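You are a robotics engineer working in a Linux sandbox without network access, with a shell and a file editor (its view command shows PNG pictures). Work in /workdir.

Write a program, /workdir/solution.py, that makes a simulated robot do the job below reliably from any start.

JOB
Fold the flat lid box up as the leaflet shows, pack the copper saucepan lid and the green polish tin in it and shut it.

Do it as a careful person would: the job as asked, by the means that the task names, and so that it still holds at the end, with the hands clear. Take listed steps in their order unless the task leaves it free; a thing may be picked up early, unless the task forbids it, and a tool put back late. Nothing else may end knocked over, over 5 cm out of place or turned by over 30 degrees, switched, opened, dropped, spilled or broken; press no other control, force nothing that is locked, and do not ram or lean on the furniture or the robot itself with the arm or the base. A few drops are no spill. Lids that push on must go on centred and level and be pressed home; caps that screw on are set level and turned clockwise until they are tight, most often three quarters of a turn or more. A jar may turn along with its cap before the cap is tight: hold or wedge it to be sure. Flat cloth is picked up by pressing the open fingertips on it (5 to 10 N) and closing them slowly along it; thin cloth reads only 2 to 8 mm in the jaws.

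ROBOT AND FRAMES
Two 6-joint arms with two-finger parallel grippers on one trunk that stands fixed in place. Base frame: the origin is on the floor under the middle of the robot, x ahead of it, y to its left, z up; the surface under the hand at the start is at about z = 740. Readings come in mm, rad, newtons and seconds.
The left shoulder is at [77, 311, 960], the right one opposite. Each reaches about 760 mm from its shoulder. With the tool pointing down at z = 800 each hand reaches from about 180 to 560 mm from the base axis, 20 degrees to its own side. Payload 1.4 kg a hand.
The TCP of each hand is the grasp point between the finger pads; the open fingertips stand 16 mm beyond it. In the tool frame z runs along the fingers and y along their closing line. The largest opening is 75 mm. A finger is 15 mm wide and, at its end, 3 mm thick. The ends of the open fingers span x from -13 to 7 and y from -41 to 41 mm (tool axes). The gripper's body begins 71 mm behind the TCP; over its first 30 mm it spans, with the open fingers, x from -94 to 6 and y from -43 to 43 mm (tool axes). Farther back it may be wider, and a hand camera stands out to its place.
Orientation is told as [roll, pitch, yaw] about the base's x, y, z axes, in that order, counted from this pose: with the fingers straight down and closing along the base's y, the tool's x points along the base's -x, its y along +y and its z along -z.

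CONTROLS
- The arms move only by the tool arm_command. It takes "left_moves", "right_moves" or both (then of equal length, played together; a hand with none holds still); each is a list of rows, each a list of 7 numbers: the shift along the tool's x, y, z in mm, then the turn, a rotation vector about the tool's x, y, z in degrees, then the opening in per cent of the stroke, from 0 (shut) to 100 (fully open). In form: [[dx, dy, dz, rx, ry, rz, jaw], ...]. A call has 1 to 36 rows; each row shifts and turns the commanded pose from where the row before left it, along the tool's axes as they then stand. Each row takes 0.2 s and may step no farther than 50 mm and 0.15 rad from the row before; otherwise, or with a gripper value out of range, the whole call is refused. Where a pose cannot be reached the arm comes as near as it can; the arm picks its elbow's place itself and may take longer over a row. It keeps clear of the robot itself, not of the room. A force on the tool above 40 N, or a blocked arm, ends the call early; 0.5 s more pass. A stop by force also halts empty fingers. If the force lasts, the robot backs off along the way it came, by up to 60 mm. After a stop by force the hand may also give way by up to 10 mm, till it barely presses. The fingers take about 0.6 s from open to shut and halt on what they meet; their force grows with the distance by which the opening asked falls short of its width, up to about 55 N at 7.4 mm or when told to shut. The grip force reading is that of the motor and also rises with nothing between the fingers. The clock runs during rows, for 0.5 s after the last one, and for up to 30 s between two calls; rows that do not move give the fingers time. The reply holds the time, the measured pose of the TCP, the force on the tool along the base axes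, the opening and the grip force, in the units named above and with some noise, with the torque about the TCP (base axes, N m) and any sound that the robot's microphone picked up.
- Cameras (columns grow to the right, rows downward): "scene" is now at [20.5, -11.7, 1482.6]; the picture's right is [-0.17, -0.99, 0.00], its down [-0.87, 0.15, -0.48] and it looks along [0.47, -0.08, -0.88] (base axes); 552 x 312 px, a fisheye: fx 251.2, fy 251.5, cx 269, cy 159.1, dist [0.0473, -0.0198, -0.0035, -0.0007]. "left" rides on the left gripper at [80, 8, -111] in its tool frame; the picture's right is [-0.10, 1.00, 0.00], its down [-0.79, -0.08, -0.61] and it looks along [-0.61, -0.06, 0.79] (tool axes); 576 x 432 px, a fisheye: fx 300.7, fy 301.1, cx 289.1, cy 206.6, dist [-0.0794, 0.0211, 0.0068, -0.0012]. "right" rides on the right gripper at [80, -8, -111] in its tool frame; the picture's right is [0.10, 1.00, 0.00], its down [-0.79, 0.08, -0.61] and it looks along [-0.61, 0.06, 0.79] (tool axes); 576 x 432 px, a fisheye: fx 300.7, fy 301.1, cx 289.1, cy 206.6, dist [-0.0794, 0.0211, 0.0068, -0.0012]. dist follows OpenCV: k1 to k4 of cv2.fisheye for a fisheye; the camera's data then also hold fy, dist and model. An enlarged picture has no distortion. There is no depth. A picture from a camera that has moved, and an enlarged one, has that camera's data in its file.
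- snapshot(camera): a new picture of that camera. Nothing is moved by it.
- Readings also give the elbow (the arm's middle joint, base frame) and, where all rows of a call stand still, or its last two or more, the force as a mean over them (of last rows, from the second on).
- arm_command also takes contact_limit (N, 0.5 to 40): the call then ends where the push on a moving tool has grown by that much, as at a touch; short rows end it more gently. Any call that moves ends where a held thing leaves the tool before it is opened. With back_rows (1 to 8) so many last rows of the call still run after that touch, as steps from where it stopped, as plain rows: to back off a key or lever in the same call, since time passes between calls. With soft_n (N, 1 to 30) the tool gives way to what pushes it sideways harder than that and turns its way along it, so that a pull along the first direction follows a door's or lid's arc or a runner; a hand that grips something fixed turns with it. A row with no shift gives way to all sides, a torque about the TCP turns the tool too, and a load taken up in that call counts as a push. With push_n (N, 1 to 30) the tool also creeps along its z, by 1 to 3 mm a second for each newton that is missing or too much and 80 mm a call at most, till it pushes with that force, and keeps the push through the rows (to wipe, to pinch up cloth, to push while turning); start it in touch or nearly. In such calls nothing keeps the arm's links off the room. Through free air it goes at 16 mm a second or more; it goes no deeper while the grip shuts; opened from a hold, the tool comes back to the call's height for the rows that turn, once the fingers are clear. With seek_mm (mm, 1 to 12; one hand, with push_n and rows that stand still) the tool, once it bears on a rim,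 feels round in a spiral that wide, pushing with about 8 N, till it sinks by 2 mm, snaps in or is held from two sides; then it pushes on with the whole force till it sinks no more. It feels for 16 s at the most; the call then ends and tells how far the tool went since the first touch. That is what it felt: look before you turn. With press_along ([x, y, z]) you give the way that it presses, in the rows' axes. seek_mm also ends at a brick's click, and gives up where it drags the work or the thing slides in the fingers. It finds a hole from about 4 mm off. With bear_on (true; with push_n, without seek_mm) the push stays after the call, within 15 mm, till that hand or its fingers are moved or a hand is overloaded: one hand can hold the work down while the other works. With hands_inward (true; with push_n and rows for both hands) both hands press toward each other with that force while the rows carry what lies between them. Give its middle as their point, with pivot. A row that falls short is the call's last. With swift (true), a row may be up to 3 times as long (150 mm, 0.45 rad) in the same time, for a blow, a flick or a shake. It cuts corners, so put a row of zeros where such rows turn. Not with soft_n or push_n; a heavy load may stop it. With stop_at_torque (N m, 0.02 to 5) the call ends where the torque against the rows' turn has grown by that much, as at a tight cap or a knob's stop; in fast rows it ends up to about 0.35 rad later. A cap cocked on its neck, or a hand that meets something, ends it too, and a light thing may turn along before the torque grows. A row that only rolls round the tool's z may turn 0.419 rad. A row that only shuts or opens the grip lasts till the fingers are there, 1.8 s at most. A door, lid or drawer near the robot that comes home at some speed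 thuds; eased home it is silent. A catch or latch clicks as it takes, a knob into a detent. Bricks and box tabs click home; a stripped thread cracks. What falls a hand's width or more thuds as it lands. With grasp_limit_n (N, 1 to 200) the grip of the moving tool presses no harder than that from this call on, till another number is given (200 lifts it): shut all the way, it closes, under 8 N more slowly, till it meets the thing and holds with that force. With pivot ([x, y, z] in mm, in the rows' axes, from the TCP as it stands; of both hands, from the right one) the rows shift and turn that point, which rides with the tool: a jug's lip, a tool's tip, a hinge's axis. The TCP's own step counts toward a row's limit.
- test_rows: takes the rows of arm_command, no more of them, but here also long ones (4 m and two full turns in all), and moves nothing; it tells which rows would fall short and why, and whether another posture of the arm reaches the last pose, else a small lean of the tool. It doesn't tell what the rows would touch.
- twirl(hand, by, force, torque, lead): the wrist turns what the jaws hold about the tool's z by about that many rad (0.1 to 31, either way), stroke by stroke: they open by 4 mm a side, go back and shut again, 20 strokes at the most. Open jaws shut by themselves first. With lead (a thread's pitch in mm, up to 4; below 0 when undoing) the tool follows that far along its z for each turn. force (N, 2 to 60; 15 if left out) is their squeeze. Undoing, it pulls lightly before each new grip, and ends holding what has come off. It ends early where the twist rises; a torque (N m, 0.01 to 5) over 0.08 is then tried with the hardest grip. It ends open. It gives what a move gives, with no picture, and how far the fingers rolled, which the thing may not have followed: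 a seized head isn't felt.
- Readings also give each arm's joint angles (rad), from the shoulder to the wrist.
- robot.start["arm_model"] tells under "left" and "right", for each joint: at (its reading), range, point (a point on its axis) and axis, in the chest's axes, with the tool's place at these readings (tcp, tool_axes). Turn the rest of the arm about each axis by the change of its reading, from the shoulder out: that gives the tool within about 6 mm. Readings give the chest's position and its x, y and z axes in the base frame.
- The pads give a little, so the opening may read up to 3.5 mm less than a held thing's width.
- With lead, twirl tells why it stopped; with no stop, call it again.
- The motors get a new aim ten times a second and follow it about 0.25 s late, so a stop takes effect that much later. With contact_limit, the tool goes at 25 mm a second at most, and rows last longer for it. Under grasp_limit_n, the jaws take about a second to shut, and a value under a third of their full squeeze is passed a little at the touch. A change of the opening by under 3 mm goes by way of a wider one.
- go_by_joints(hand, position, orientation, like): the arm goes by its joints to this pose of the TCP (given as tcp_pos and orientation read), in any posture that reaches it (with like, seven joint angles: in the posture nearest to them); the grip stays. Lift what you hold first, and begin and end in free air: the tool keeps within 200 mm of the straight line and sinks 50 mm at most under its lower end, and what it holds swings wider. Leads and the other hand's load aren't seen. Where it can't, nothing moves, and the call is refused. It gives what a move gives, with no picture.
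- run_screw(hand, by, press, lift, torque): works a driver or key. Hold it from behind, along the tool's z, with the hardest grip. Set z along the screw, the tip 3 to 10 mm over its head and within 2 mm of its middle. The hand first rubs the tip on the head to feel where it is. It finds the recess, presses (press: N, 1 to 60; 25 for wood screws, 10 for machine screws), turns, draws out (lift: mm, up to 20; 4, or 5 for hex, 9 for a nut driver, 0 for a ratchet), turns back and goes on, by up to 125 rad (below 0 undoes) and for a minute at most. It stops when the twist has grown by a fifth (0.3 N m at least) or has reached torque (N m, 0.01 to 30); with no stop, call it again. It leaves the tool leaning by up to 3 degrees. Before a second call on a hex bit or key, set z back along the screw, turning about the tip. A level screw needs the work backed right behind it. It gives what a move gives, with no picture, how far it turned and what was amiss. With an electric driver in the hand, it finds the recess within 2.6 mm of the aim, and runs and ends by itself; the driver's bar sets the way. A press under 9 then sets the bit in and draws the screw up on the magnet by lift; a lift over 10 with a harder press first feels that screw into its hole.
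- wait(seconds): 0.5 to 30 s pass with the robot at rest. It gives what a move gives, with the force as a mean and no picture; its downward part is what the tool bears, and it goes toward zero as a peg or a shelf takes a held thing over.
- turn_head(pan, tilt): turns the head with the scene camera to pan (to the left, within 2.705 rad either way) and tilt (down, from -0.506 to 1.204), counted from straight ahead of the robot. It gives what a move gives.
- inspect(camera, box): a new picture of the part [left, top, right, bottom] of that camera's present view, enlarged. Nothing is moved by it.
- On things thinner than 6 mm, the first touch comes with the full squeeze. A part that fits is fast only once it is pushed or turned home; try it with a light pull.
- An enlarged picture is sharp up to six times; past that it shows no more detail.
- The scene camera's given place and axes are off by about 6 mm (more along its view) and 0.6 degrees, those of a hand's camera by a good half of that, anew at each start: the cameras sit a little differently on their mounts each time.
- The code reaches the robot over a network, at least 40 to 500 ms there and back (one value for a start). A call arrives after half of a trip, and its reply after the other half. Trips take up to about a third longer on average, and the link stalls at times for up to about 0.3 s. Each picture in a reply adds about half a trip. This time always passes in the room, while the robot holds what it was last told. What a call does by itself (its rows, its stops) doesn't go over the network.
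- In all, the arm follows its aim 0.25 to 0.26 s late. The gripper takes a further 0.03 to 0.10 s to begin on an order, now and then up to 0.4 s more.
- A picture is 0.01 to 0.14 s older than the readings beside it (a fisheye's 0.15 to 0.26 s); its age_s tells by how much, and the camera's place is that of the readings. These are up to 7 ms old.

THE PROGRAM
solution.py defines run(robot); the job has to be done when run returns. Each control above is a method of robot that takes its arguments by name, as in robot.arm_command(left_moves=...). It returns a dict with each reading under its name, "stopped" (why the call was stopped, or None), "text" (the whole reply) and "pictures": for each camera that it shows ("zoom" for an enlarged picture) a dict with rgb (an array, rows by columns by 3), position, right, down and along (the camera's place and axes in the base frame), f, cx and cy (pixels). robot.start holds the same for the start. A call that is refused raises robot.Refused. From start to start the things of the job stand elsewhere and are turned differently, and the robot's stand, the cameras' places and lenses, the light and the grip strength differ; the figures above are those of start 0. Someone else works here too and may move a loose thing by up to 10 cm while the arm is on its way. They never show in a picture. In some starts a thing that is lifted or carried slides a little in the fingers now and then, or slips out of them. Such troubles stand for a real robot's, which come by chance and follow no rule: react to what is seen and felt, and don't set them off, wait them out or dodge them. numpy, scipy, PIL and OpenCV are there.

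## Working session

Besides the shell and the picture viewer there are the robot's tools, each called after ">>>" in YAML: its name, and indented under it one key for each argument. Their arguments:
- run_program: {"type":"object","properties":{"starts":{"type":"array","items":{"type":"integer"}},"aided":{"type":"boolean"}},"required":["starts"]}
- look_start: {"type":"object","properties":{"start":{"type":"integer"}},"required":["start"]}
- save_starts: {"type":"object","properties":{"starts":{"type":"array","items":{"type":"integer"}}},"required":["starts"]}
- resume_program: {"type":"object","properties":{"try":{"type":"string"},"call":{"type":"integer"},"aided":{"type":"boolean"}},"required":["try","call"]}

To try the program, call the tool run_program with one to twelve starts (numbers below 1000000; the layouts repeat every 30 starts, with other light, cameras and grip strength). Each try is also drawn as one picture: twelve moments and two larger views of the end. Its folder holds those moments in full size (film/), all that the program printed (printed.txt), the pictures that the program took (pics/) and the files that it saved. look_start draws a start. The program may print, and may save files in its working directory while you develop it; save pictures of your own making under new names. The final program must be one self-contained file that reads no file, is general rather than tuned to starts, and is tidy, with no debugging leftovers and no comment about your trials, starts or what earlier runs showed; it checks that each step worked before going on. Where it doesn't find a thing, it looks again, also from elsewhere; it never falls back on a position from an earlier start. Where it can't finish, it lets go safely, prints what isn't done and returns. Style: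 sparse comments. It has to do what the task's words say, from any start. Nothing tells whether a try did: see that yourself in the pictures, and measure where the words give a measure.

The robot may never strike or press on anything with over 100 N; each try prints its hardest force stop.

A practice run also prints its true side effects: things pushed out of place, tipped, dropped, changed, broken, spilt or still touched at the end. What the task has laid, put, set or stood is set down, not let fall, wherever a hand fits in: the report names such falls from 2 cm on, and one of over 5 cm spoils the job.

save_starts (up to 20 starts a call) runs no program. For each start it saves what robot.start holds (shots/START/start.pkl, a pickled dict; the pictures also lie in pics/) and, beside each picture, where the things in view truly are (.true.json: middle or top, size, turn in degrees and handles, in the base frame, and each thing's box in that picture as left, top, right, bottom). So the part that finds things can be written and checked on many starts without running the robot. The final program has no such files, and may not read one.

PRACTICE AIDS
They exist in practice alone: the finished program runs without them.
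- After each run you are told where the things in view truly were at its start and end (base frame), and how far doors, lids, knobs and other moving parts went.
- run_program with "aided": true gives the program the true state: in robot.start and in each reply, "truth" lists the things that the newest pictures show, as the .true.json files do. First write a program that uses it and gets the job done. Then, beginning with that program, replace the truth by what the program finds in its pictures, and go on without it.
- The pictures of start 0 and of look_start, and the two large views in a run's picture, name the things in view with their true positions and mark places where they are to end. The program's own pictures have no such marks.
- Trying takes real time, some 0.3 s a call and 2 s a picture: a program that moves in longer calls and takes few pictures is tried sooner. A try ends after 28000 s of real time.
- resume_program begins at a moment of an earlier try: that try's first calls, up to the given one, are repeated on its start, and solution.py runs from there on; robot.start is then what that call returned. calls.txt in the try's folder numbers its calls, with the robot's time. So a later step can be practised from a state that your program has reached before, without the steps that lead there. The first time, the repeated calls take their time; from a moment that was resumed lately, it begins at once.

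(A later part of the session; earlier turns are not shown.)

```bash
cd /workdir && cat exp.py && cat src/ways.py && cat mk.sh
```

```text
def go(job, a, robot):
    job.true_place()
    job.shift(vec(410, -15, -8))
    job.fold_flap()
    job.let_go_wall()
    mark(job, 'flap')
    job.close_lid()
    job.wings_in()


SIGN = {'left': -1, 'right': 1}
OTHER = {'left': 'right', 'right': 'left'}


def sin(degrees):
    return math.sin(math.radians(degrees))


def cos(degrees):
    return math.cos(math.radians(degrees))


def frame(x, z):
    return np.column_stack([x, np.cross(z, x), z])


# Way points in the frame of the box: (tip, axes, opening in mm[, force[, its offset from the tip]]).
def in_room(place, hand, tip, axes, opening, force=None, offset=0 * Z):
    R = turn(Z, place[2])
    point = vec(*place[:2], TABLE) + R @ tip, R @ axes, opening / 0.75
    return point if force is None else pushing(hand, point, R @ force, R @ offset)


def ease(points):
    """How far (about mm) the hands stay from the ends of their reach, the trunk and each other."""
    room, balls = [], []
    for hand, (tip, axes, jaw) in points.items():
        q, spare = inverse(hand, tip - axes @ TIP, axes)
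        balls.append(arm_balls(hand, tip, axes, jaw))
        near = balls[-1][:104]
        trunk = np.hypot(np.maximum(near[:, 0] - 145, 0), np.maximum(near[:, 2] - 893, 0)) - near[:, 3]
        room += [spare, 120 * np.minimum(q - LIMITS[:, 0], LIMITS[:, 1] - q).min(), trunk.min() - 15]
    return min(room + [gap(*balls) - 10] if len(balls) > 1 else room)


def pinch_point(edge, out, axes, roll, width=75, lift=0, press=0, opening=75):
    S = turn(np.cross(out, Z), roll)
    inner = vec(*edge, 3 + lift + 3 * sin(roll)) - min(68.5, width) * out
    return inner + S @ out * width / 2, S @ axes, opening, -press * Z - 2 * (roll > 0) * out, -S @ out * width / 2


def stroke_point(s, v, axes, angle, opening=75, radius=55.5, lift=0, push=0, bend=0):
    S, along, across = turn(Y, 3 * s), vec(s * cos(angle), 0, sin(angle)), vec(-s * sin(angle), 0, cos(angle))
    half = S @ X * s * opening / 2
    return vec(s * 101.5, v, 1.5 + lift) + radius * along - half, S @ axes, opening, bend * across - push * along, half


def ear_point(s, t, angle, radius=44, lift=0, bend=0):
    """The outer, open finger low on an ear."""
    along, across = vec(-s * sin(angle), t * cos(angle), 0), vec(-s * cos(angle), -t * sin(angle), 0)
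    axes = turn(Y, s * np.interp(angle, (60, 130), (6, -12))) @ tool(-90 * t, 40, 90 * t)
    half = -37.5 * s * axes[:, 1] * -t
    return vec(s * 103.5, t * 83.3, 19 + lift) + radius * along - (1.4 + 5.5 * sin(max(angle, 0))) * across - half, axes, 75, bend * across, half


def wall_point(u, angle, radius, lean, lift=0, push=0, bend=0):
    """The lower, open finger under the front wall."""
    axes = tool(0, lean, -90)
    half = -37.5 * axes[:, 1]
    return vec(u, -86.6 - radius * cos(angle), 2.5 + lift + radius * sin(angle)) - half, axes, 75, vec(0, push + bend * sin(angle), bend * cos(angle)), half


def roll_point(u, angle, lean, opening=0, radius=38, bend=0):
    """The finger nearer the box on the inner wall, which is turned over by `angle`."""
    axes, along, across = tool(0, lean, -90), vec(0, sin(angle), cos(angle)), vec(0, cos(angle), -sin(angle))
    half = opening / 2 * axes[:, 1]
    return vec(u, -86.6 + 6.7 * sin(angle / 2), 56.6 + 6.7 * cos(angle / 2)) + radius * along - 1.4 * across - half, axes, opening, bend * across, half


def side_grip(hand, s, v, lean, opening=0, lift=0, press=0):
    g = SIGN[hand]
    return vec(s * (101.5 + opening / 6), v, 24 + lift), tool(90 * g, lean, -90 * g), opening, -press * Z


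def wall_grip(u, opening=0, lift=0, tilt=0, press=0):
    S = turn(X, tilt)
    return vec(u, -88, lift) + S @ vec(0, 4.8, 24), S @ tool(0), opening, -press * Z


def ray(degrees):
    return vec(0, cos(degrees), sin(degrees))


def on_lid(back, lid, along, inward=0):
    return vec(0, 86.6, 1.5) + 55 * ray(back) + along * ray(back + lid) + inward * ray(back + lid + 90)


def flap_grip(back, lid, flap, opening=0, out=0, slant=20, u=30):
    d, S = ray(back + lid + flap), turn(ray(back + lid + flap + 90), slant)
    return on_lid(back, lid, 163.1) + 22 * d + u * X + out * S @ d, S @ frame(-X, -d), opening


def wing_grip(back, lid, s, angle, opening=0, out=0):
    a = ray(back + lid)
    S = turn(a, -s * angle)
    axes = S @ turn(ray(back + lid + 90), 5 if s > 0 else 26) @ frame(-X, -a)
    return on_lid(back, lid, 126) + s * 97.2 * X + S @ X * s * 31 - out * axes[:, 2], axes, opening


def back_push(back, lid, along, behind=0, push=0):
    return on_lid(back, lid, along, -5 - behind) - 20 * X, tool(-80, 60, 100), 0, push * ray(back + lid + 90)


def rim_hold(swing, opening=75, lift=0, press=0):
    """The lower finger on the far side's top edge; the upper one swings in on the wing."""
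    axes = tool(0, 50, -90) @ turn(Z, swing)
    half = opening / 2 * axes[:, 1]
    return vec(102, -25, 58 + lift) + half, axes, opening, -press * Z, -half


def lid_hold(back, lid, inset=63, behind=0, push=0, depth=36):
    """One finger on the lid near its hinge, the other on the near wing."""
    a, n = ray(back + lid), ray(back + lid + 90)
    across = (depth * n + 30 * a - math.sqrt(75 ** 2 - 30 ** 2 - depth ** 2) * X) / 75
    z = n + np.interp(back + lid, (74, 120), (-0.55, 0)) * a
    z = unit(z - X * (z @ across) / across[0])
    half = 37.5 * across
    return on_lid(back, lid, 38, -3 - behind) + (inset - 97.2) * X + half, frame(np.cross(-across, z), z), 75, push * n, -half


def flap_hold(gape, inset, above=0, push=0, roll=28):
    """One finger on top of the lid, the other on the flap."""
    axes = tool(0, roll - gape, -90)
    half = -37.5 * axes[:, 1]
    return on_lid(90, 90 - gape, 163.1 - inset, -1.4 - above) + half, axes, 75, push * Y, half


def backstop(away=0, lift=0, push=0):
    return vec(0, 94 + away, 35 + lift), tool(-90, 42, 90), 0, -push * Y
# usage: sh mk.sh [runs/X/state_Y.pkl ...]   (the state whose joint angles match is restored)
cat src/kin.py src/dev.py src/mot.py src/vis.py src/eye.py src/ways.py src/job0.py src/job1.py exp.py > solution.py
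[ -n "$1" ] && python3 -c "
import zlib,base64,sys
print('STATE =',[base64.b64encode(zlib.compress(open(f,'rb').read())).decode() for f in sys.argv[1:]])" "$@" >> solution.py
python3 -m py_compile solution.py
```

```bash
cd /workdir && cat src/job1.py && cat src/job0.py
```

```text
    def go(self, **ways):
        self.arms.play(**{k: [in_room(self.place, k, *p) for p in way] if k in HANDS else way for k, way in ways.items()})
        show(self.arms, '', *[h for h in HANDS if h in ways])

    def trim(self, hand, point, times=2, settle=0):
        """Make up for what the soft arm has given way."""
        for _ in range(times):
            miss = in_room(self.place, hand, *point[:3])[0] - self.arms.tip(hand)[0]
            self.arms.play(speed=50, settle=settle, **{hand: [self.arms.shifted(hand, np.clip(miss, (-10, -10, -4), 10))]})
            show(self.arms, 'trim', hand)

    def opening(self, hand):
        return self.arms.now[hand + '_opening']

    def hold(self, hand, u, v, axes, newtons=15):
        self.go(**{hand: [(vec(u, v, w), axes, 0) for w in (100, 20, 11, 6, 3)] + [(vec(u, v, 3), axes, 0, -Z * newtons * k) for k in (0.3, 0.6, 0.9)]})
        self.arms.press(**{hand: newtons})
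        self.held = in_room(self.place, hand, vec(u, v, 3), axes, 0)

    def release(self, hand):
        p, R, j = self.held
        self.arms.play(**{hand: [(p + 3 * Z, R, j), (p + 100 * Z, R, j)]})

    def true_place(self):
        c = self.robot.truth['flat lid box']; self.place = vec(*c['centre'][:2], c['yaw'])

    def prise(self, hand, edge, out, axes, rolls):
        """Pinch a flat edge against a fingertip that presses the card down, and roll it up off the table."""
        a = self.arms

        def point(*how, **more):
            return pinch_point(edge, out, axes, *how, **more)
        self.go(**{hand: [point(-3, lift=w) for w in (80, 20, 10, 5, 1)] + [point(-3, press=n) for n in (5, 10, 15)]})
        before = a.aim(hand)[0][2]
        a.press(**{hand: 18})
        sunk = a.aim(hand)[0][2] - before
        for roll in rolls:
            self.go(settle=1, grasp_limit_n=13, **{hand: [point(-3, 70, sunk, 15, 0)]})
            width = self.opening(hand)
            self.go(**{hand: [point(r, width, sunk, 15, 0) for r in np.linspace(0, roll, 8)]})
            self.go(settle=8, **{hand: [point(roll, width, sunk, 15, 0)]})
            self.go(**{hand: [point(roll, 75, sunk, 10), point(-3, 75, 1), point(-3, 75, sunk, 8), point(-3, 75, sunk, 15)]})
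        self.go(grasp_limit_n=200, **{hand: [point(-3, lift=3), point(-3, lift=80)]})

    def fold_side(self, s, hand):
        g = SIGN[hand]
        self.prise(hand, (157 * s, -45 * g), s * X, tool(90 * g, 4, -90 * g), (14, 18))
        self.true_place()

        def point(*how, **more):
            return stroke_point(s, -55 * g, tool(90 * g, 12, -90 * g), *how, **more)
        self.go(**{hand: [point(0, radius=64, lift=80)]})
        self.hold(OTHER[hand], -20 * s, 65 * g, tool(-80 * g, 25, 90 * g))
        self.go(**{hand: [point(0, radius=64, lift=w) for w in (20, 8, 3, 1)] + [point(0, lift=0), point(0, lift=0, push=5)]})
        self.go(**{hand: [point(t, push=5.5, bend=t / 10) for t in (4, 8, 14, 20, 28, 35)]
                   + [point(50, 60, 54, push=3, bend=3.5), point(70, 40, 50, bend=4), point(90, 22, 46, bend=4.5)]})
        self.go(**{hand: [point(t, 22, 43, 1.5, bend=t / 22) for t in (105, 120, 135)]})
        self.trim(hand, point(140, 22, 42, 1.5), 3, 4)
        self.go(**{hand: [point(90, 22, 48), point(65, 22, 62), point(65, 22, 62, 45)]})
        self.release(OTHER[hand])
        self.park(OTHER[hand])

    def fold_ears(self, t, hand):
        self.park(OTHER[hand])
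        self.go(**{hand: [ear_point(1, t, -28, 50, 70)]})
        self.hold(OTHER[hand], 0, -50 * t, tool(90 * t, 30, -90 * t))
        for s in (1, -1):
            def point(*how, **more):
                return ear_point(s, t, *how, **more)
            self.go(speed=120, **{hand: [point(-28, 50, 70), point(-28, 50)] + [point(a, bend=a / 70) for a in (0, 25)]})
            self.go(speed=120, **{hand: [point(a, bend=a / 70) for a in (50, 75, 100)]})
            self.go(speed=120, **{hand: [point(a, bend=a / 70) for a in (115, 125)]})
            self.trim(hand, point(135), 2, 7)
            self.go(**{hand: [point(100), point(60), point(60, lift=70)]})
        self.release(OTHER[hand])

    def raise_front(self, u=20, s=-1):
        hand = 'right'

        def grip(*how):
            return side_grip('left', s, 30, 32, *how)
        self.go(left=[grip(50, 70), grip(50)], right=[wall_point(u, 0, 132, 50, 60), wall_point(u, 0, 132, 50, 12)])
        self.go(left=[grip(0)], settle=2)
        self.go(left=[grip(0, 30)], right=[wall_point(u, 0, 132, 50, w) for w in (6, 3)])
        self.trim(hand, wall_point(u, 0, 132, 50, 2), 1)
        self.go(speed=60, right=[wall_point(u, 0, 104, 50, 2, 1)])
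        self.go(speed=40, left=[grip(0, 3), grip(0, 0, 6), grip(0, 0, 12)])
        self.go(speed=80, **{hand: [wall_point(u, a, r, lean, 0, 1, b) for a, r, lean, b in ((8, 96, 50, 1), (18, 80, 50, 2), (30, 60, 50, 3), (42, 48, 45, 3.5))]})
        self.go(speed=80, **{hand: [wall_point(u, a, 47, lean, 0, 0, b) for a, lean, b in ((60, 38, 4), (75, 30, 4.5), (90, 25, 5))]})
        self.trim(hand, wall_point(u, 90, 47, 25), 2, 5)
        self.go(**{hand: [wall_point(u, 65, 55, 25), wall_point(u, 45, 70, 35), wall_point(u, 50, 135, 35)]})

    def roll_front(self, u=20):
        hand = 'right'
        self.go(**{hand: [(vec(u, -200, 110), tool(0, 35, -90), 0), (vec(u, -195, 65), tool(0, 35, -90), 0)]})
        self.go(speed=80, **{hand: [(vec(u, -150, 68), tool(0, 35, -90), 0), (vec(u, -120, 85), tool(0, 30, -90), 0), roll_point(u, 0, 25, 0, 32, 2)]})
        self.go(speed=80, **{hand: [roll_point(u, a, 25 - a / 8, 0, 34, 2 + a / 35) for a in (25, 50, 75)]})
        self.trim(hand, roll_point(u, 75, 15, 0, 34), 1)
        self.robot.snapshot(camera='right')
        self.go(speed=50, **{hand: [roll_point(u, 75, 15 * (1 - k), 75 * k, 34, 4) for k in (0.2, 0.4, 0.6, 0.8, 1)]})
        self.go(speed=50, **{hand: [roll_point(u, a, 0, 75, 36, 4.5) for a in (90, 105, 120)]})
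        self.trim(hand, roll_point(u, 125, 0, 75, 38), 1)
        self.robot.snapshot(camera='right')
        self.go(left=[side_grip('left', -1, 30, 32, *k) for k in ((0,), (50,), (50, 70))])
        self.park('left')
        mark(self, 'straddle')
        for o, w in ((55, 30), (35, 24), (20, 22), (0, 22)):
            self.go(speed=30, **{hand: [(vec(u, -83.2, w), tool(0), o)]})
        self.robot.snapshot(camera='right')
        self.go(**{hand: [(vec(u, -83.2, 22), tool(0), 50)]})
        self.go(**{hand: [(vec(u, -83.2, 110), tool(0), 75)]})

    def press_front(self):
        axes = tool(90, 10, -90)
        self.go(right=[(vec(0, -81, w), axes, 0) for w in (110, 75, 65, 60)] + [(vec(0, -81, 58), axes, 0, -n * Z) for n in (4, 8)])
        self.go(right=[(vec(0, -81, 58), axes, 0, -n * Z) for n in (12, 16)])
        self.go(right=[(vec(0, -81, w), axes, 0) for w in (62, 100)])

    def true_lid(self):
        self.eyes.look('scene')
        return [self.robot.truth['flat lid box ' + n]['now'] for n in ('back wall', 'lid')]

    def carry(self, place):
        self.go(right=[wall_grip(0, 50, 70), wall_grip(0, 50)])
        self.go(right=[wall_grip(0)], settle=2)
        self.shift(place)

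    def shift(self, place):
        self.go(right=[wall_grip(0, 0, 3)])
        self.place = place
        self.go(speed=80, right=[wall_grip(0, 0, 3), wall_grip(0), wall_grip(0, press=6), wall_grip(0, press=14)])
        self.true_lid(); self.true_place()

    def raise_lid(self):
        self.go(left=[flap_grip(20, 0, 12, 75, 75)])
        self.go(right=[wall_grip(0, 0, 4, 0), wall_grip(0, 0, 4, 17)], settle=3)
        self.true_lid(); say(self.robot.angles(), self.robot.truth['flat lid box lid flap']['centre'])
        self.go(speed=100, left=[flap_grip(22, 0, 0, 75, 0)])
        self.go(right=[wall_grip(0, 0, 4, 0), wall_grip(0), wall_grip(0, press=10)])
        self.go(left=[flap_grip(22, 0, 0)], settle=2)
        self.go(left=[flap_grip(b, l, 0) for b, l in ((28, 10), (36, 20), (46, 28), (56, 36), (62, 42))], settle=15)
        self.true_lid(); say(self.robot.angles())
        self.go(left=[flap_grip(b, l, 0) for b, l in ((56, 36), (46, 28), (34, 20))])
        self.go(left=[flap_grip(34, 20, 0, 75), flap_grip(34, 20, 0, 75, 50)])

    def fold_wing(self, s):
        lid = vec(*self.true_lid()); say(self.robot.angles())
        low = lid - (0 if s > 0 else 10)
        self.go(left=[wing_grip(*lid, s, 0, 75, 110), wing_grip(*lid, s, 0, 75)])
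        self.go(left=[wing_grip(*lid, s, 0)], settle=2)
        self.go(left=[wing_grip(*(lid + (low - lid) * k), s, 120 * k) for k in (0.2, 0.4, 0.6, 0.8, 1)], settle=15)
        self.robot.snapshot(camera='left')
        self.go(left=[wing_grip(*lid, s, 90), wing_grip(*lid, s, 65), wing_grip(*lid, s, 65, 20), wing_grip(*lid, s, 65, 20, 50)])

    def fold_flap(self):
        lid = vec(*self.true_lid())
        low = vec(20, 10)

        def point(*how):
            return flap_grip(*how, slant=30, u=10)
        self.go(left=[point(*lid, 0, 75, 70), point(*lid, 0, 75)])
        self.go(left=[point(*lid, 0)], settle=2)
        self.go(left=[point(*(lid + (low - lid) * k), 112 * k) for k in (0.2, 0.4, 0.6, 0.8, 1)], settle=15)
        self.go(left=[point(*lid, 85), point(*lid, 62), point(*lid, 62, 30), point(*lid, 62, 30, 45)])

    def let_go_wall(self):
        self.go(right=[wall_grip(0), wall_grip(0, 50), wall_grip(0, 50, 70)])

    def close_lid(self):
        back, lid = self.true_lid(); self.true_place()
        self.go(right=[rim_hold(30, lift=w) for w in (50, 12, 4, 0)] + [rim_hold(30, press=n) for n in (4, 8, 11)], left=[back_push(back, lid, 230, 0), back_push(back, lid, 200, 35), back_push(back, lid, 145, 35)])
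        self.go(speed=100, left=[back_push(*k) for k in ((back, lid, 145), (38, 28, 140), (48, 35, 130), (55, 33, 80, 0, 1), (65, 28, 35, 0, 2))])
        self.go(speed=60, left=[back_push(*k) for k in ((78, 24, 15, 0, 3.5), (90, 22, 10, 0, 5))])
        self.trim('left', back_push(93, 22, 10), 2, 7)
        self.true_lid(); say(self.robot.angles())
        self.go(left=[back_push(70, 20, 20), back_push(52, 20, 38, 20), lid_hold(52, 20, 30, 20)])
        self.true_lid(); self.true_place()
        mark(self, 'creased')

    def wings_in(self):
        self.go(speed=60, left=[lid_hold(52, 20, 32), lid_hold(66, 24, 42, push=1.5), lid_hold(80, 28, 50, push=3)])
        self.go(speed=60, left=[lid_hold(86, 29, 63, push=3)], right=[rim_hold(-7, 68, press=11)])
        self.eyes.look('scene'); self.eyes.zoom(self.round_box())
        for lid, opening, push in ((34, 56, 4), (42, 43, 6), (50, 32, 8)):
            self.bear(speed=30, left=[lid_hold(90, lid, push=push)], right=[rim_hold(-7, opening, press=11)])
            self.eyes.look('scene'); self.eyes.zoom(self.round_box())
        self.bear(speed=30, left=[lid_hold(90, 58, push=9, depth=25)], right=[rim_hold(30, 32, press=11)])
        self.bear(speed=30, left=[lid_hold(90, 62, 55, push=9, depth=5)])
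        self.go(left=[lid_hold(90, 60, 55, 40, depth=5)], right=[rim_hold(30, 32), rim_hold(30, 32, 12)])
        self.eyes.look('scene'); self.eyes.zoom(self.round_box())

    def round_box(self):
        return np.array([self.at(u, v, w, DOWN)[0] for u in (-130, 130) for v in (-110, 130) for w in (0, 200)])

    def crease_back_ears(self):
        for s in (1, -1):
            def point(*how, **more):
                return ear_point(s, 1, *how, **more)
            self.go(speed=120, left=[point(50, lift=70), point(50)] + [point(a, bend=a / 70) for a in (75, 100, 120, 140, 155)])
            self.trim('left', point(165), 2, 7)
            self.go(left=[point(135), point(100), point(70), point(70, lift=70)])

    def bear(self, **ways):
        for _ in range(4):
            try:
                return self.go(**ways)
            except Stopped as why:
                if 'left the tool' not in str(why):
                    raise
                ways = {k: way[-1:] if k in HANDS else way for k, way in ways.items()}


class Job:
    def __init__(self, robot):
        self.robot = robot
        self.arms = Arms(robot)
        self.eyes = Eyes(robot, self.arms)

    def park(self, *hands, jaw=100):
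        self.arms.play(**{h: [(vec(270, -470 * SIGN[h], 930), tool(-20 * SIGN[h]), jaw)] for h in hands})

    def survey(self):
        self.park(*HANDS)
        self.robot.turn_head(pan=0.1, tilt=1.1)
        score, place = find_flat(self.eyes.look('scene'))
        cam = self.eyes.zoom(flat_outline(*place)[0])
        x, support = fit_flat(cam, place, vec(5, 5, 8, 0.5, 0.5, 0.5, 50, 50, 20), (20, 12, 6, 3, 3))
        self.eyes.mount['scene'], self.place = x[:6], place + x[6:]
        say('blank', round(score, 2), place, self.place, support, x[:6])

    def find_blank(self):
        score, place = find_flat(self.eyes.look('scene'))
        cam = self.eyes.zoom(flat_outline(*place)[0])
        x, support = fit_flat(cam, place, vec(0, 0, 0, 0, 0, 0, 50, 50, 20), (20, 12, 6, 3, 3))
        self.place = place + x[6:]
        say('blank', round(score, 2), place, self.place, support, self.robot.angles())

    def at(self, u, v, w, axes, jaw=0):
        R = turn(Z, self.place[2])
        return vec(*self.place[:2], TABLE) + R @ vec(u, v, w), R @ axes, jaw

    def calibrate(self):
        for h in HANDS:
            s, views = SIGN[h], []
            for x, y, z, yaw, lean, toward in ((-20, -70, 90, -45, 10, -130), (0, -40, 100, 0, 40, -90), (30, 0, 100, 35, 25, -140),
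                                               (0, -50, 100, 90, 25, -150), (-30, -70, 90, 80, 5, -90), (-20, -30, 110, 10, 5, -130)):
                tip = vec(min(self.place[0], 430) + x, self.place[1] + s * y + (90 if h == 'left' else 0), TABLE + z)
                self.arms.play(settle=1, **{h: [(tip, tool(s * yaw, lean, s * toward), 100)]})
                views.append(self.eyes.sight_blank(h, self.place))
            views = [v for v in views if v]
            e = self.eyes.calibrate(h, views)
            say(h, len(views), round(e, 2), np.degrees(self.arms.error[h][:6]), self.arms.error[h][6:], self.eyes.mount[h])
            self.park(h)
```

```bash
cd /workdir && cat src/mot.py src/kin.py src/dev.py
```

```text
def tool(yaw, lean=0.0, toward=0.0):
    """Tool axes: fingers down, the body side at `yaw`, the hand leaning `lean` degrees to the bearing `toward`."""
    return turn(turn(Z, toward) @ Y, lean) @ turn(Z, yaw) @ DOWN


class Stopped(Exception):
    """A move ended early."""


class Arms:
    """Turns way points (fingertip, tool axes, jaw) into rows and keeps track of the commanded poses."""

    def __init__(self, robot):
        self.robot = robot
        self.error = {h: np.zeros(9) for h in HANDS}
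        self.now = robot.wait(seconds=0.5)
        self.sent = {h: pose_of(self.now, h) for h in HANDS}
        self.jaw = {h: min(100.0, self.now[h + '_opening'] / 0.75) for h in HANDS}

    def to_tip(self, hand, p, R):
        p, R = true_pose(hand, p, R, self.error[hand])
        return p + R @ TIP, R

    def to_reading(self, hand, tip, axes):
        p, R = tip - axes @ TIP, axes
        for _ in range(3):
            got, S = true_pose(hand, p, R, self.error[hand])
            p, R = p + tip - axes @ TIP - got, axes @ S.T @ R
        return p, Rot.from_matrix(R).as_matrix()

    def tip(self, hand):
        return self.to_tip(hand, *pose_of(self.now, hand))

    def aim(self, hand):
        return (*self.to_tip(hand, *self.sent[hand]), self.jaw[hand])

    def shifted(self, hand, by, jaw=None):
        p, R, j = self.aim(hand)
        return p + by, R, j if jaw is None else jaw

    def play(self, speed=200.0, settle=0, **ways):
        """Each way is a list of way points; the ways of both hands are played point for point."""
        options = {k: ways.pop(k) for k in list(ways) if k not in HANDS}
        track = {h: [self.aim(h)] for h in ways}
        for i in range(max(map(len, ways.values()))):
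            legs, n = {}, 1
            for h, way in ways.items():
                p0, R0, j0 = track[h][-1]
                p, R, j = way[min(i, len(way) - 1)]
                legs[h] = p0, R0, j0, p - p0, rotvec(R0.T @ R), j - j0
                n = max(n, np.linalg.norm(p - p0) / (0.2 * speed), np.linalg.norm(legs[h][4]) / (0.4 if options.get('swift') else 0.135), abs(j - j0) / 35)
            n = math.ceil(n - 1e-3)
            for h, (p0, R0, j0, dp, dr, dj) in legs.items():
                track[h] += [(p0 + dp * k / n, R0 @ spin(dr * k / n), j0 + dj * k / n) for k in range(1, n + 1)]
        track = {h: t[1:] + t[-1:] * settle for h, t in track.items()}
        for first in range(0, max(map(len, track.values())), 36):
            rows = {h + '_moves': [self.row(h, *point) for point in t[first:first + 36]] for h, t in track.items()}
            self.now = self.robot.arm_command(**rows, **options)
            trouble = self.now['stopped'] or next((s for s in self.now['text'].split('\n') if 'out of reach' in s), None)
            if trouble:
                self.sent.update({h: pose_of(self.now, h) for h in ways})
                raise Stopped(trouble)

    def row(self, hand, tip, axes, jaw):
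        p0, R0 = self.sent[hand]
        p, R = self.sent[hand] = self.to_reading(hand, tip, axes)
        self.jaw[hand] = min(100.0, max(0.0, jaw))
        return [float(x) for x in (*R0.T @ (p - p0), *np.degrees(rotvec(R0.T @ R)), self.jaw[hand])]

    def press(self, **newtons):
        """Lower the hands in small steps until each bears its force."""
        for _ in range(15):
            lack = {h: want - self.now[h + '_ft_force'][2] for h, want in newtons.items()}
            ways = {h: [self.shifted(h, -Z * min(3.5, 1 + f / 3))] for h, f in lack.items() if f > 0.5}
            if not ways:
                return
            self.play(**ways)
import math

import cv2
import numpy as np
from scipy.optimize import least_squares
from scipy.spatial.transform import Rotation as Rot

TABLE = 740.0
HANDS = ('left', 'right')
DOWN = np.diag([-1.0, 1.0, -1.0])
TIP = np.array([0.0, 0.0, 16.0])
STIFFNESS = np.array([200e3, 300e3, 250e3, 20e3, 13e3, 12e3])
LIMITS = np.array([[-2.58, 3.02], [-1.536, 2.059], [0.035, 3.054], [-1.536, 1.536], [0.035, 3.107], [-2.059, 2.059]])


def vec(*a):
    return np.array(a, float)


def unit(v):
    v = np.asarray(v, float)
    return v / np.linalg.norm(v)


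def turn(axis, degrees):
    return cv2.Rodrigues(unit(axis) * math.radians(degrees))[0]


def spin(v):
    return cv2.Rodrigues(np.asarray(v, float))[0]


def rotvec(R):
    return Rot.from_matrix(R).as_rotvec()


X, Y, Z = np.eye(3)


def wrap(a):
    return (a + math.pi) % (2 * math.pi) - math.pi


def arm_base(hand):
    return vec(60, 300 if hand == 'left' else -300, 960)


def inverse(hand, p, R):
    """Joint angles (right-arm signs) for a TCP pose, and the spare reach in mm."""
    w = p - 166.5 * R[:, 2] - 44.0 * R[:, 0] - arm_base(hand)
    q1 = math.atan2(w[1], w[0])
    out, side = vec(math.cos(q1), math.sin(q1), 0), vec(-math.sin(q1), math.cos(q1), 0)
    pitch = math.atan2(R[:, 2] @ out, R[2, 2]) % (2 * math.pi)
    q5 = math.acos(np.clip(R[:, 2] @ side, -1, 1))
    r, h = w @ out - 20 - 73.8 * math.sin(pitch), w[2] - 73.8 * math.cos(pitch)
    d = math.hypot(r, h)
    bend = math.acos(np.clip((d * d - 264 ** 2 - 252.2 ** 2) / (2 * 264 * 252.2), -1, 1))
    q2 = math.atan2(r, h) - math.atan2(252.2 * math.sin(bend), 264 + 252.2 * math.cos(bend))
    q3 = bend + 0.2402
    axis5 = math.cos(pitch) * out - math.sin(pitch) * Z
    q6 = math.atan2(-axis5 @ R[:, 1], axis5 @ R[:, 0])
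    return vec(q1, q2, q3, wrap(pitch - q2 - q3), q5, q6), 516.2 - d


def forward(hand, q):
    """TCP pose, joint points and joint axes."""
    out, side = vec(math.cos(q[0]), math.sin(q[0]), 0), vec(-math.sin(q[0]), math.cos(q[0]), 0)

    def ray(a):
        return math.sin(a) * out + math.cos(a) * Z
    pitch = q[1] + q[2] + q[3]
    pts = [arm_base(hand)]
    for step in (20 * out, 264 * ray(q[1]), 252.2 * ray(q[1] + q[2] - 0.2402), 73.8 * ray(pitch), 0 * Z):
        pts.append(pts[-1] + step)
    axis5 = ray(pitch + math.pi / 2)
    z = math.sin(q[4]) * ray(pitch) + math.cos(q[4]) * side
    x = math.cos(q[5]) * axis5 + math.sin(q[5]) * np.cross(z, axis5)
    R = np.column_stack([x, np.cross(z, x), z])
    return pts[-1] + 166.5 * z + 44.0 * x, R, np.array(pts), np.array([Z, side, side, side, axis5, z])


def joints_of(reply, hand):
    q = np.delete(np.array(reply[hand + '_joint angles'], float), 2)
    if hand == 'left':
        q[0], q[4], q[5] = -q[0], math.pi - q[4], -q[5]
    return q


def pose_of(reply, hand):
    R = Rot.from_euler('xyz', reply[hand + '_orientation']).as_matrix() @ DOWN
    return np.array(reply[hand + '_tcp_pos'], float), R


def true_pose(hand, p, R, error):
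    """Where a TCP read at (p, R) is, given six joint offsets and a shift, and the sag of the wrist."""
    q = inverse(hand, p, R)[0]
    p0, R0, pts, axes = forward(hand, q)
    weight = pts[4] + 63 * R0[:, 2]
    sag = [k * np.cross(weight - pts[j], -Z) @ axes[j] for j, k in enumerate((0, 0, 0, 1.1e-4, 1.4e-4, 0))]
    p1, R1, _, _ = forward(hand, q + error[:6] + sag)
    return p + p1 - p0 + error[6:9], R1 @ R0.T @ R


def pushing(hand, point, force, offset=0):
    """The way point to command so that the soft arm stands at `point` while it exerts `force` at `offset` from its tip."""
    tip, R, jaw = point
    q = inverse(hand, tip - R @ TIP, R)[0]
    p0, R0, pts, axes = forward(hand, q)
    p1, R1, _, _ = forward(hand, q + (np.cross(tip + offset - pts, force) * axes).sum(1) / STIFFNESS)
    return tip + p1 + R1 @ TIP - p0 - R0 @ TIP, R1 @ R0.T @ R, jaw


def hand_balls(hand, jaw):
    """Spheres (x, y, z, radius) round the gripper and its camera, in tool axes."""
    balls = []
    for s in (-1, 1):
        for z in (13, 6, -3, -14, -27, -42, -57):
            r = 1.5 + 0.14 * (16 - z)
            back = -7 - 0.55 * (16 - z) - 0.0055 * (16 - z) ** 2
            balls += [(x, s * (0.375 * jaw + r), z, r) for x in np.linspace(back + r, 7 - r, 5)]
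    balls += [(x, y, -76, 13) for x in (-83, -57, -31, -5) for y in (-32, -11, 11, 32)]
    balls += [(-50, s * (y - 0.375 * jaw), -89, 8) for s in (-1, 1) for y in (60, 78)]
    balls += [(-44, 0, z, 31) for z in (-105, -130, -166)] + [(-82, 0, -100, 16)]
    balls += [(x, 0, -120, 7) for x in (-5, 10, 25, 40, 55, 70)]
    balls += [(88, 8 if hand == 'left' else -8, -121, 20)]
    return np.array(balls, float)


def arm_balls(hand, tip, R, jaw):
    p = tip - R @ TIP
    _, _, pts, axes = forward(hand, inverse(hand, p, R)[0])
    own = hand_balls(hand, jaw)
    own[:, :3] = own[:, :3] @ R.T + p
    rest = [(*(pts[4] - 66 * axes[4]), 38), (*(0.4 * pts[4] + 0.6 * pts[3] - 15 * axes[4]), 45), (*pts[3], 45)]
    rest += [(*(pts[2] + t * (pts[3] - pts[2])), 48) for t in np.linspace(0, 0.85, 7)]
    rest += [(*(pts[1] + t * (pts[2] - pts[1])), 42) for t in np.linspace(0, 0.85, 7)]
    return np.vstack([own, rest])


def gap(a, b):
    return (np.linalg.norm(a[:, None, :3] - b[None, :, :3], axis=2) - a[:, None, 3] - b[None, :, 3]).min()


BALL_GROUPS = [slice(a, b) for a, b in ((0, 35), (35, 70), (70, 90), (90, 94), (94, 100), (100, 101), (101, 104), (103, 111), (111, 118))]


import pickle, time as _time
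np.set_printoptions(precision=1, suppress=True, linewidth=200)
_OUT = open('out.txt', 'w')
SHORT = {'left side': 'S-', 'right side': 'S+', 'left front ear': 'FE-', 'right front ear': 'FE+', 'left back ear': 'BE-', 'right back ear': 'BE+', 'front wall': 'FW', 'wall top': 'WT', 'inner wall': 'IW', 'back wall': 'BW', 'lid': 'LID', 'left lid wing': 'W-', 'right lid wing': 'W+', 'lid flap': 'FL'}


def say(*a):
    print(*a, file=_OUT, flush=True)


class Logged:
    def __init__(self, robot):
        self._r = robot; self.start = robot.start; self.Refused = robot.Refused; self.log = []; self.n = 0; self.t0 = _time.time()
        self.truth = {}; self.take(robot.start)

    def take(self, r):
        self.fresh = {t['name']: t for t in r.get('truth') or []}
        self.truth.update(self.fresh)

    def __getattr__(self, name):
        def f(**kw):
            r = getattr(self._r, name)(**kw)
            self.n += 1
            self.take(r)
            self.log.append((name, kw, {k: v for k, v in r.items()}))
            if name in ('arm_command', 'go_by_joints', 'wait'):
                extra = r['text'].split('head pan, tilt')[-1].split('\n')[1:]
                extra += [f'{k}: {v}' for k, v in r.items() if 'sound' in k or 'heard' in k]
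                if extra: say('   !', self.n, ' | '.join(extra)[:300])
            return r
        return f

    def angles(self):
        b = self.truth.get('flat lid box', {})
        return (f"| {b['centre'][0]:.0f},{b['centre'][1]:.0f},{b['centre'][2] - 741:.0f} y{b['yaw']:.0f} t{b['tilt']} " if b else '') + ' '.join(f"{s}={self.fresh['flat lid box ' + n]['now']:.0f}" for n, s in SHORT.items() if abs(self.fresh.get('flat lid box ' + n, {}).get('now', 0)) > 1.5)

    def save(self):
        pickle.dump(self.log, open('log.pkl', 'wb'))
        say('real time', _time.time() - self.t0, 'calls', self.n)


def show(a, tag, *hands):
    s = ''
    b = a.robot.truth.get('flat lid box'); place = vec(*b['centre'][:2], b['yaw']) if b else JOB[0].place
    for h in hands:
        p, R = a.tip(h); B = turn(Z, place[2]).T
        s += f" {h[0]} at {B @ (p - vec(*place[:2], TABLE))} o{a.now[h + '_opening']:.1f} g{a.now[h + '_gripper_force']:.0f} err {(B @ (p - a.aim(h)[0])).round()} F {(B @ a.now[h + '_ft_force']).round()}"
    g = gap(*[arm_balls(h, *a.aim(h)) for h in HANDS])
    say(a.robot.n, tag, ' '.join(s.replace('. ', ' ').replace('.]', ']').replace('[ ', '[').split()), f'gap{g:.0f}' if g < 60 else '', changed(a.robot.angles()))


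def changed(s, last=[set()]):
    w = s.split(); out = ' '.join(x for x in w if x not in last[0] or x == '|'); last[0] = set(w); return out


JOB = []


def mark(job, name):
    """Save the program's state so that resume_program can go on from this call."""
    strip = lambda o: {k: v for k, v in vars(o).items() if k not in ('robot', 'arms', 'eyes', 'picture')}
    strip0 = strip
    strip = lambda o: {k: ('OBJ', type(v).__name__, {a: (b * 0 if a in ('rgb', 'hidden') else b) for a, b in vars(v).items()}) if type(v).__name__ in ('Camera', 'Box') else v for k, v in strip0(o).items()}
    pickle.dump((strip(job), strip(job.arms), strip(job.eyes), job.robot.n, job.robot.truth), open(f'state_{name}.pkl', 'wb'))
    say('== MARK', name, 'call', job.robot.n, 'time', job.arms.now['time'], job.robot.angles())


def restore(robot, blob):
    import base64, zlib
    now = robot.wait(seconds=0.5)
    j, a, e, robot.n, t = min((pickle.loads(zlib.decompress(base64.b64decode(b))) for b in blob), key=lambda s: sum(abs(vec(*s[1]['now'][h + '_joint angles']) - now[h + '_joint angles']).sum() for h in HANDS))
    robot.n += 1
    j, a, e = [{k: _obj(v) for k, v in d.items()} for d in (j, a, e)]
    robot.truth = {**t, **robot.truth}
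    job, arms, eyes = Job.__new__(Job), Arms.__new__(Arms), Eyes.__new__(Eyes)
    vars(job).update(j, robot=robot, arms=arms, eyes=eyes); vars(arms).update(a, robot=robot); vars(eyes).update(e, robot=robot, arms=arms)
    return job


def _obj(v):
    if not (isinstance(v, tuple) and v and isinstance(v[0], str) and v[0] == 'OBJ'): return v
    k = globals()[v[1]]; c = k.__new__(k); vars(c).update(v[2]); return c


def run(robot):
    import traceback
    robot = Logged(robot); job = None
    try:
        job = restore(robot, STATE) if 'STATE' in globals() else Job(robot)
        JOB.append(job); go(job, job.arms, robot)
    except Exception:
        say(''.join(traceback.format_exc().splitlines(True)[-1:]), [f.lineno for f in traceback.extract_tb(__import__('sys').exc_info()[2])])
        if job: show(job.arms, 'crash', *HANDS)
    finally:
        if job: mark(job, 'end')
        robot.save()
```

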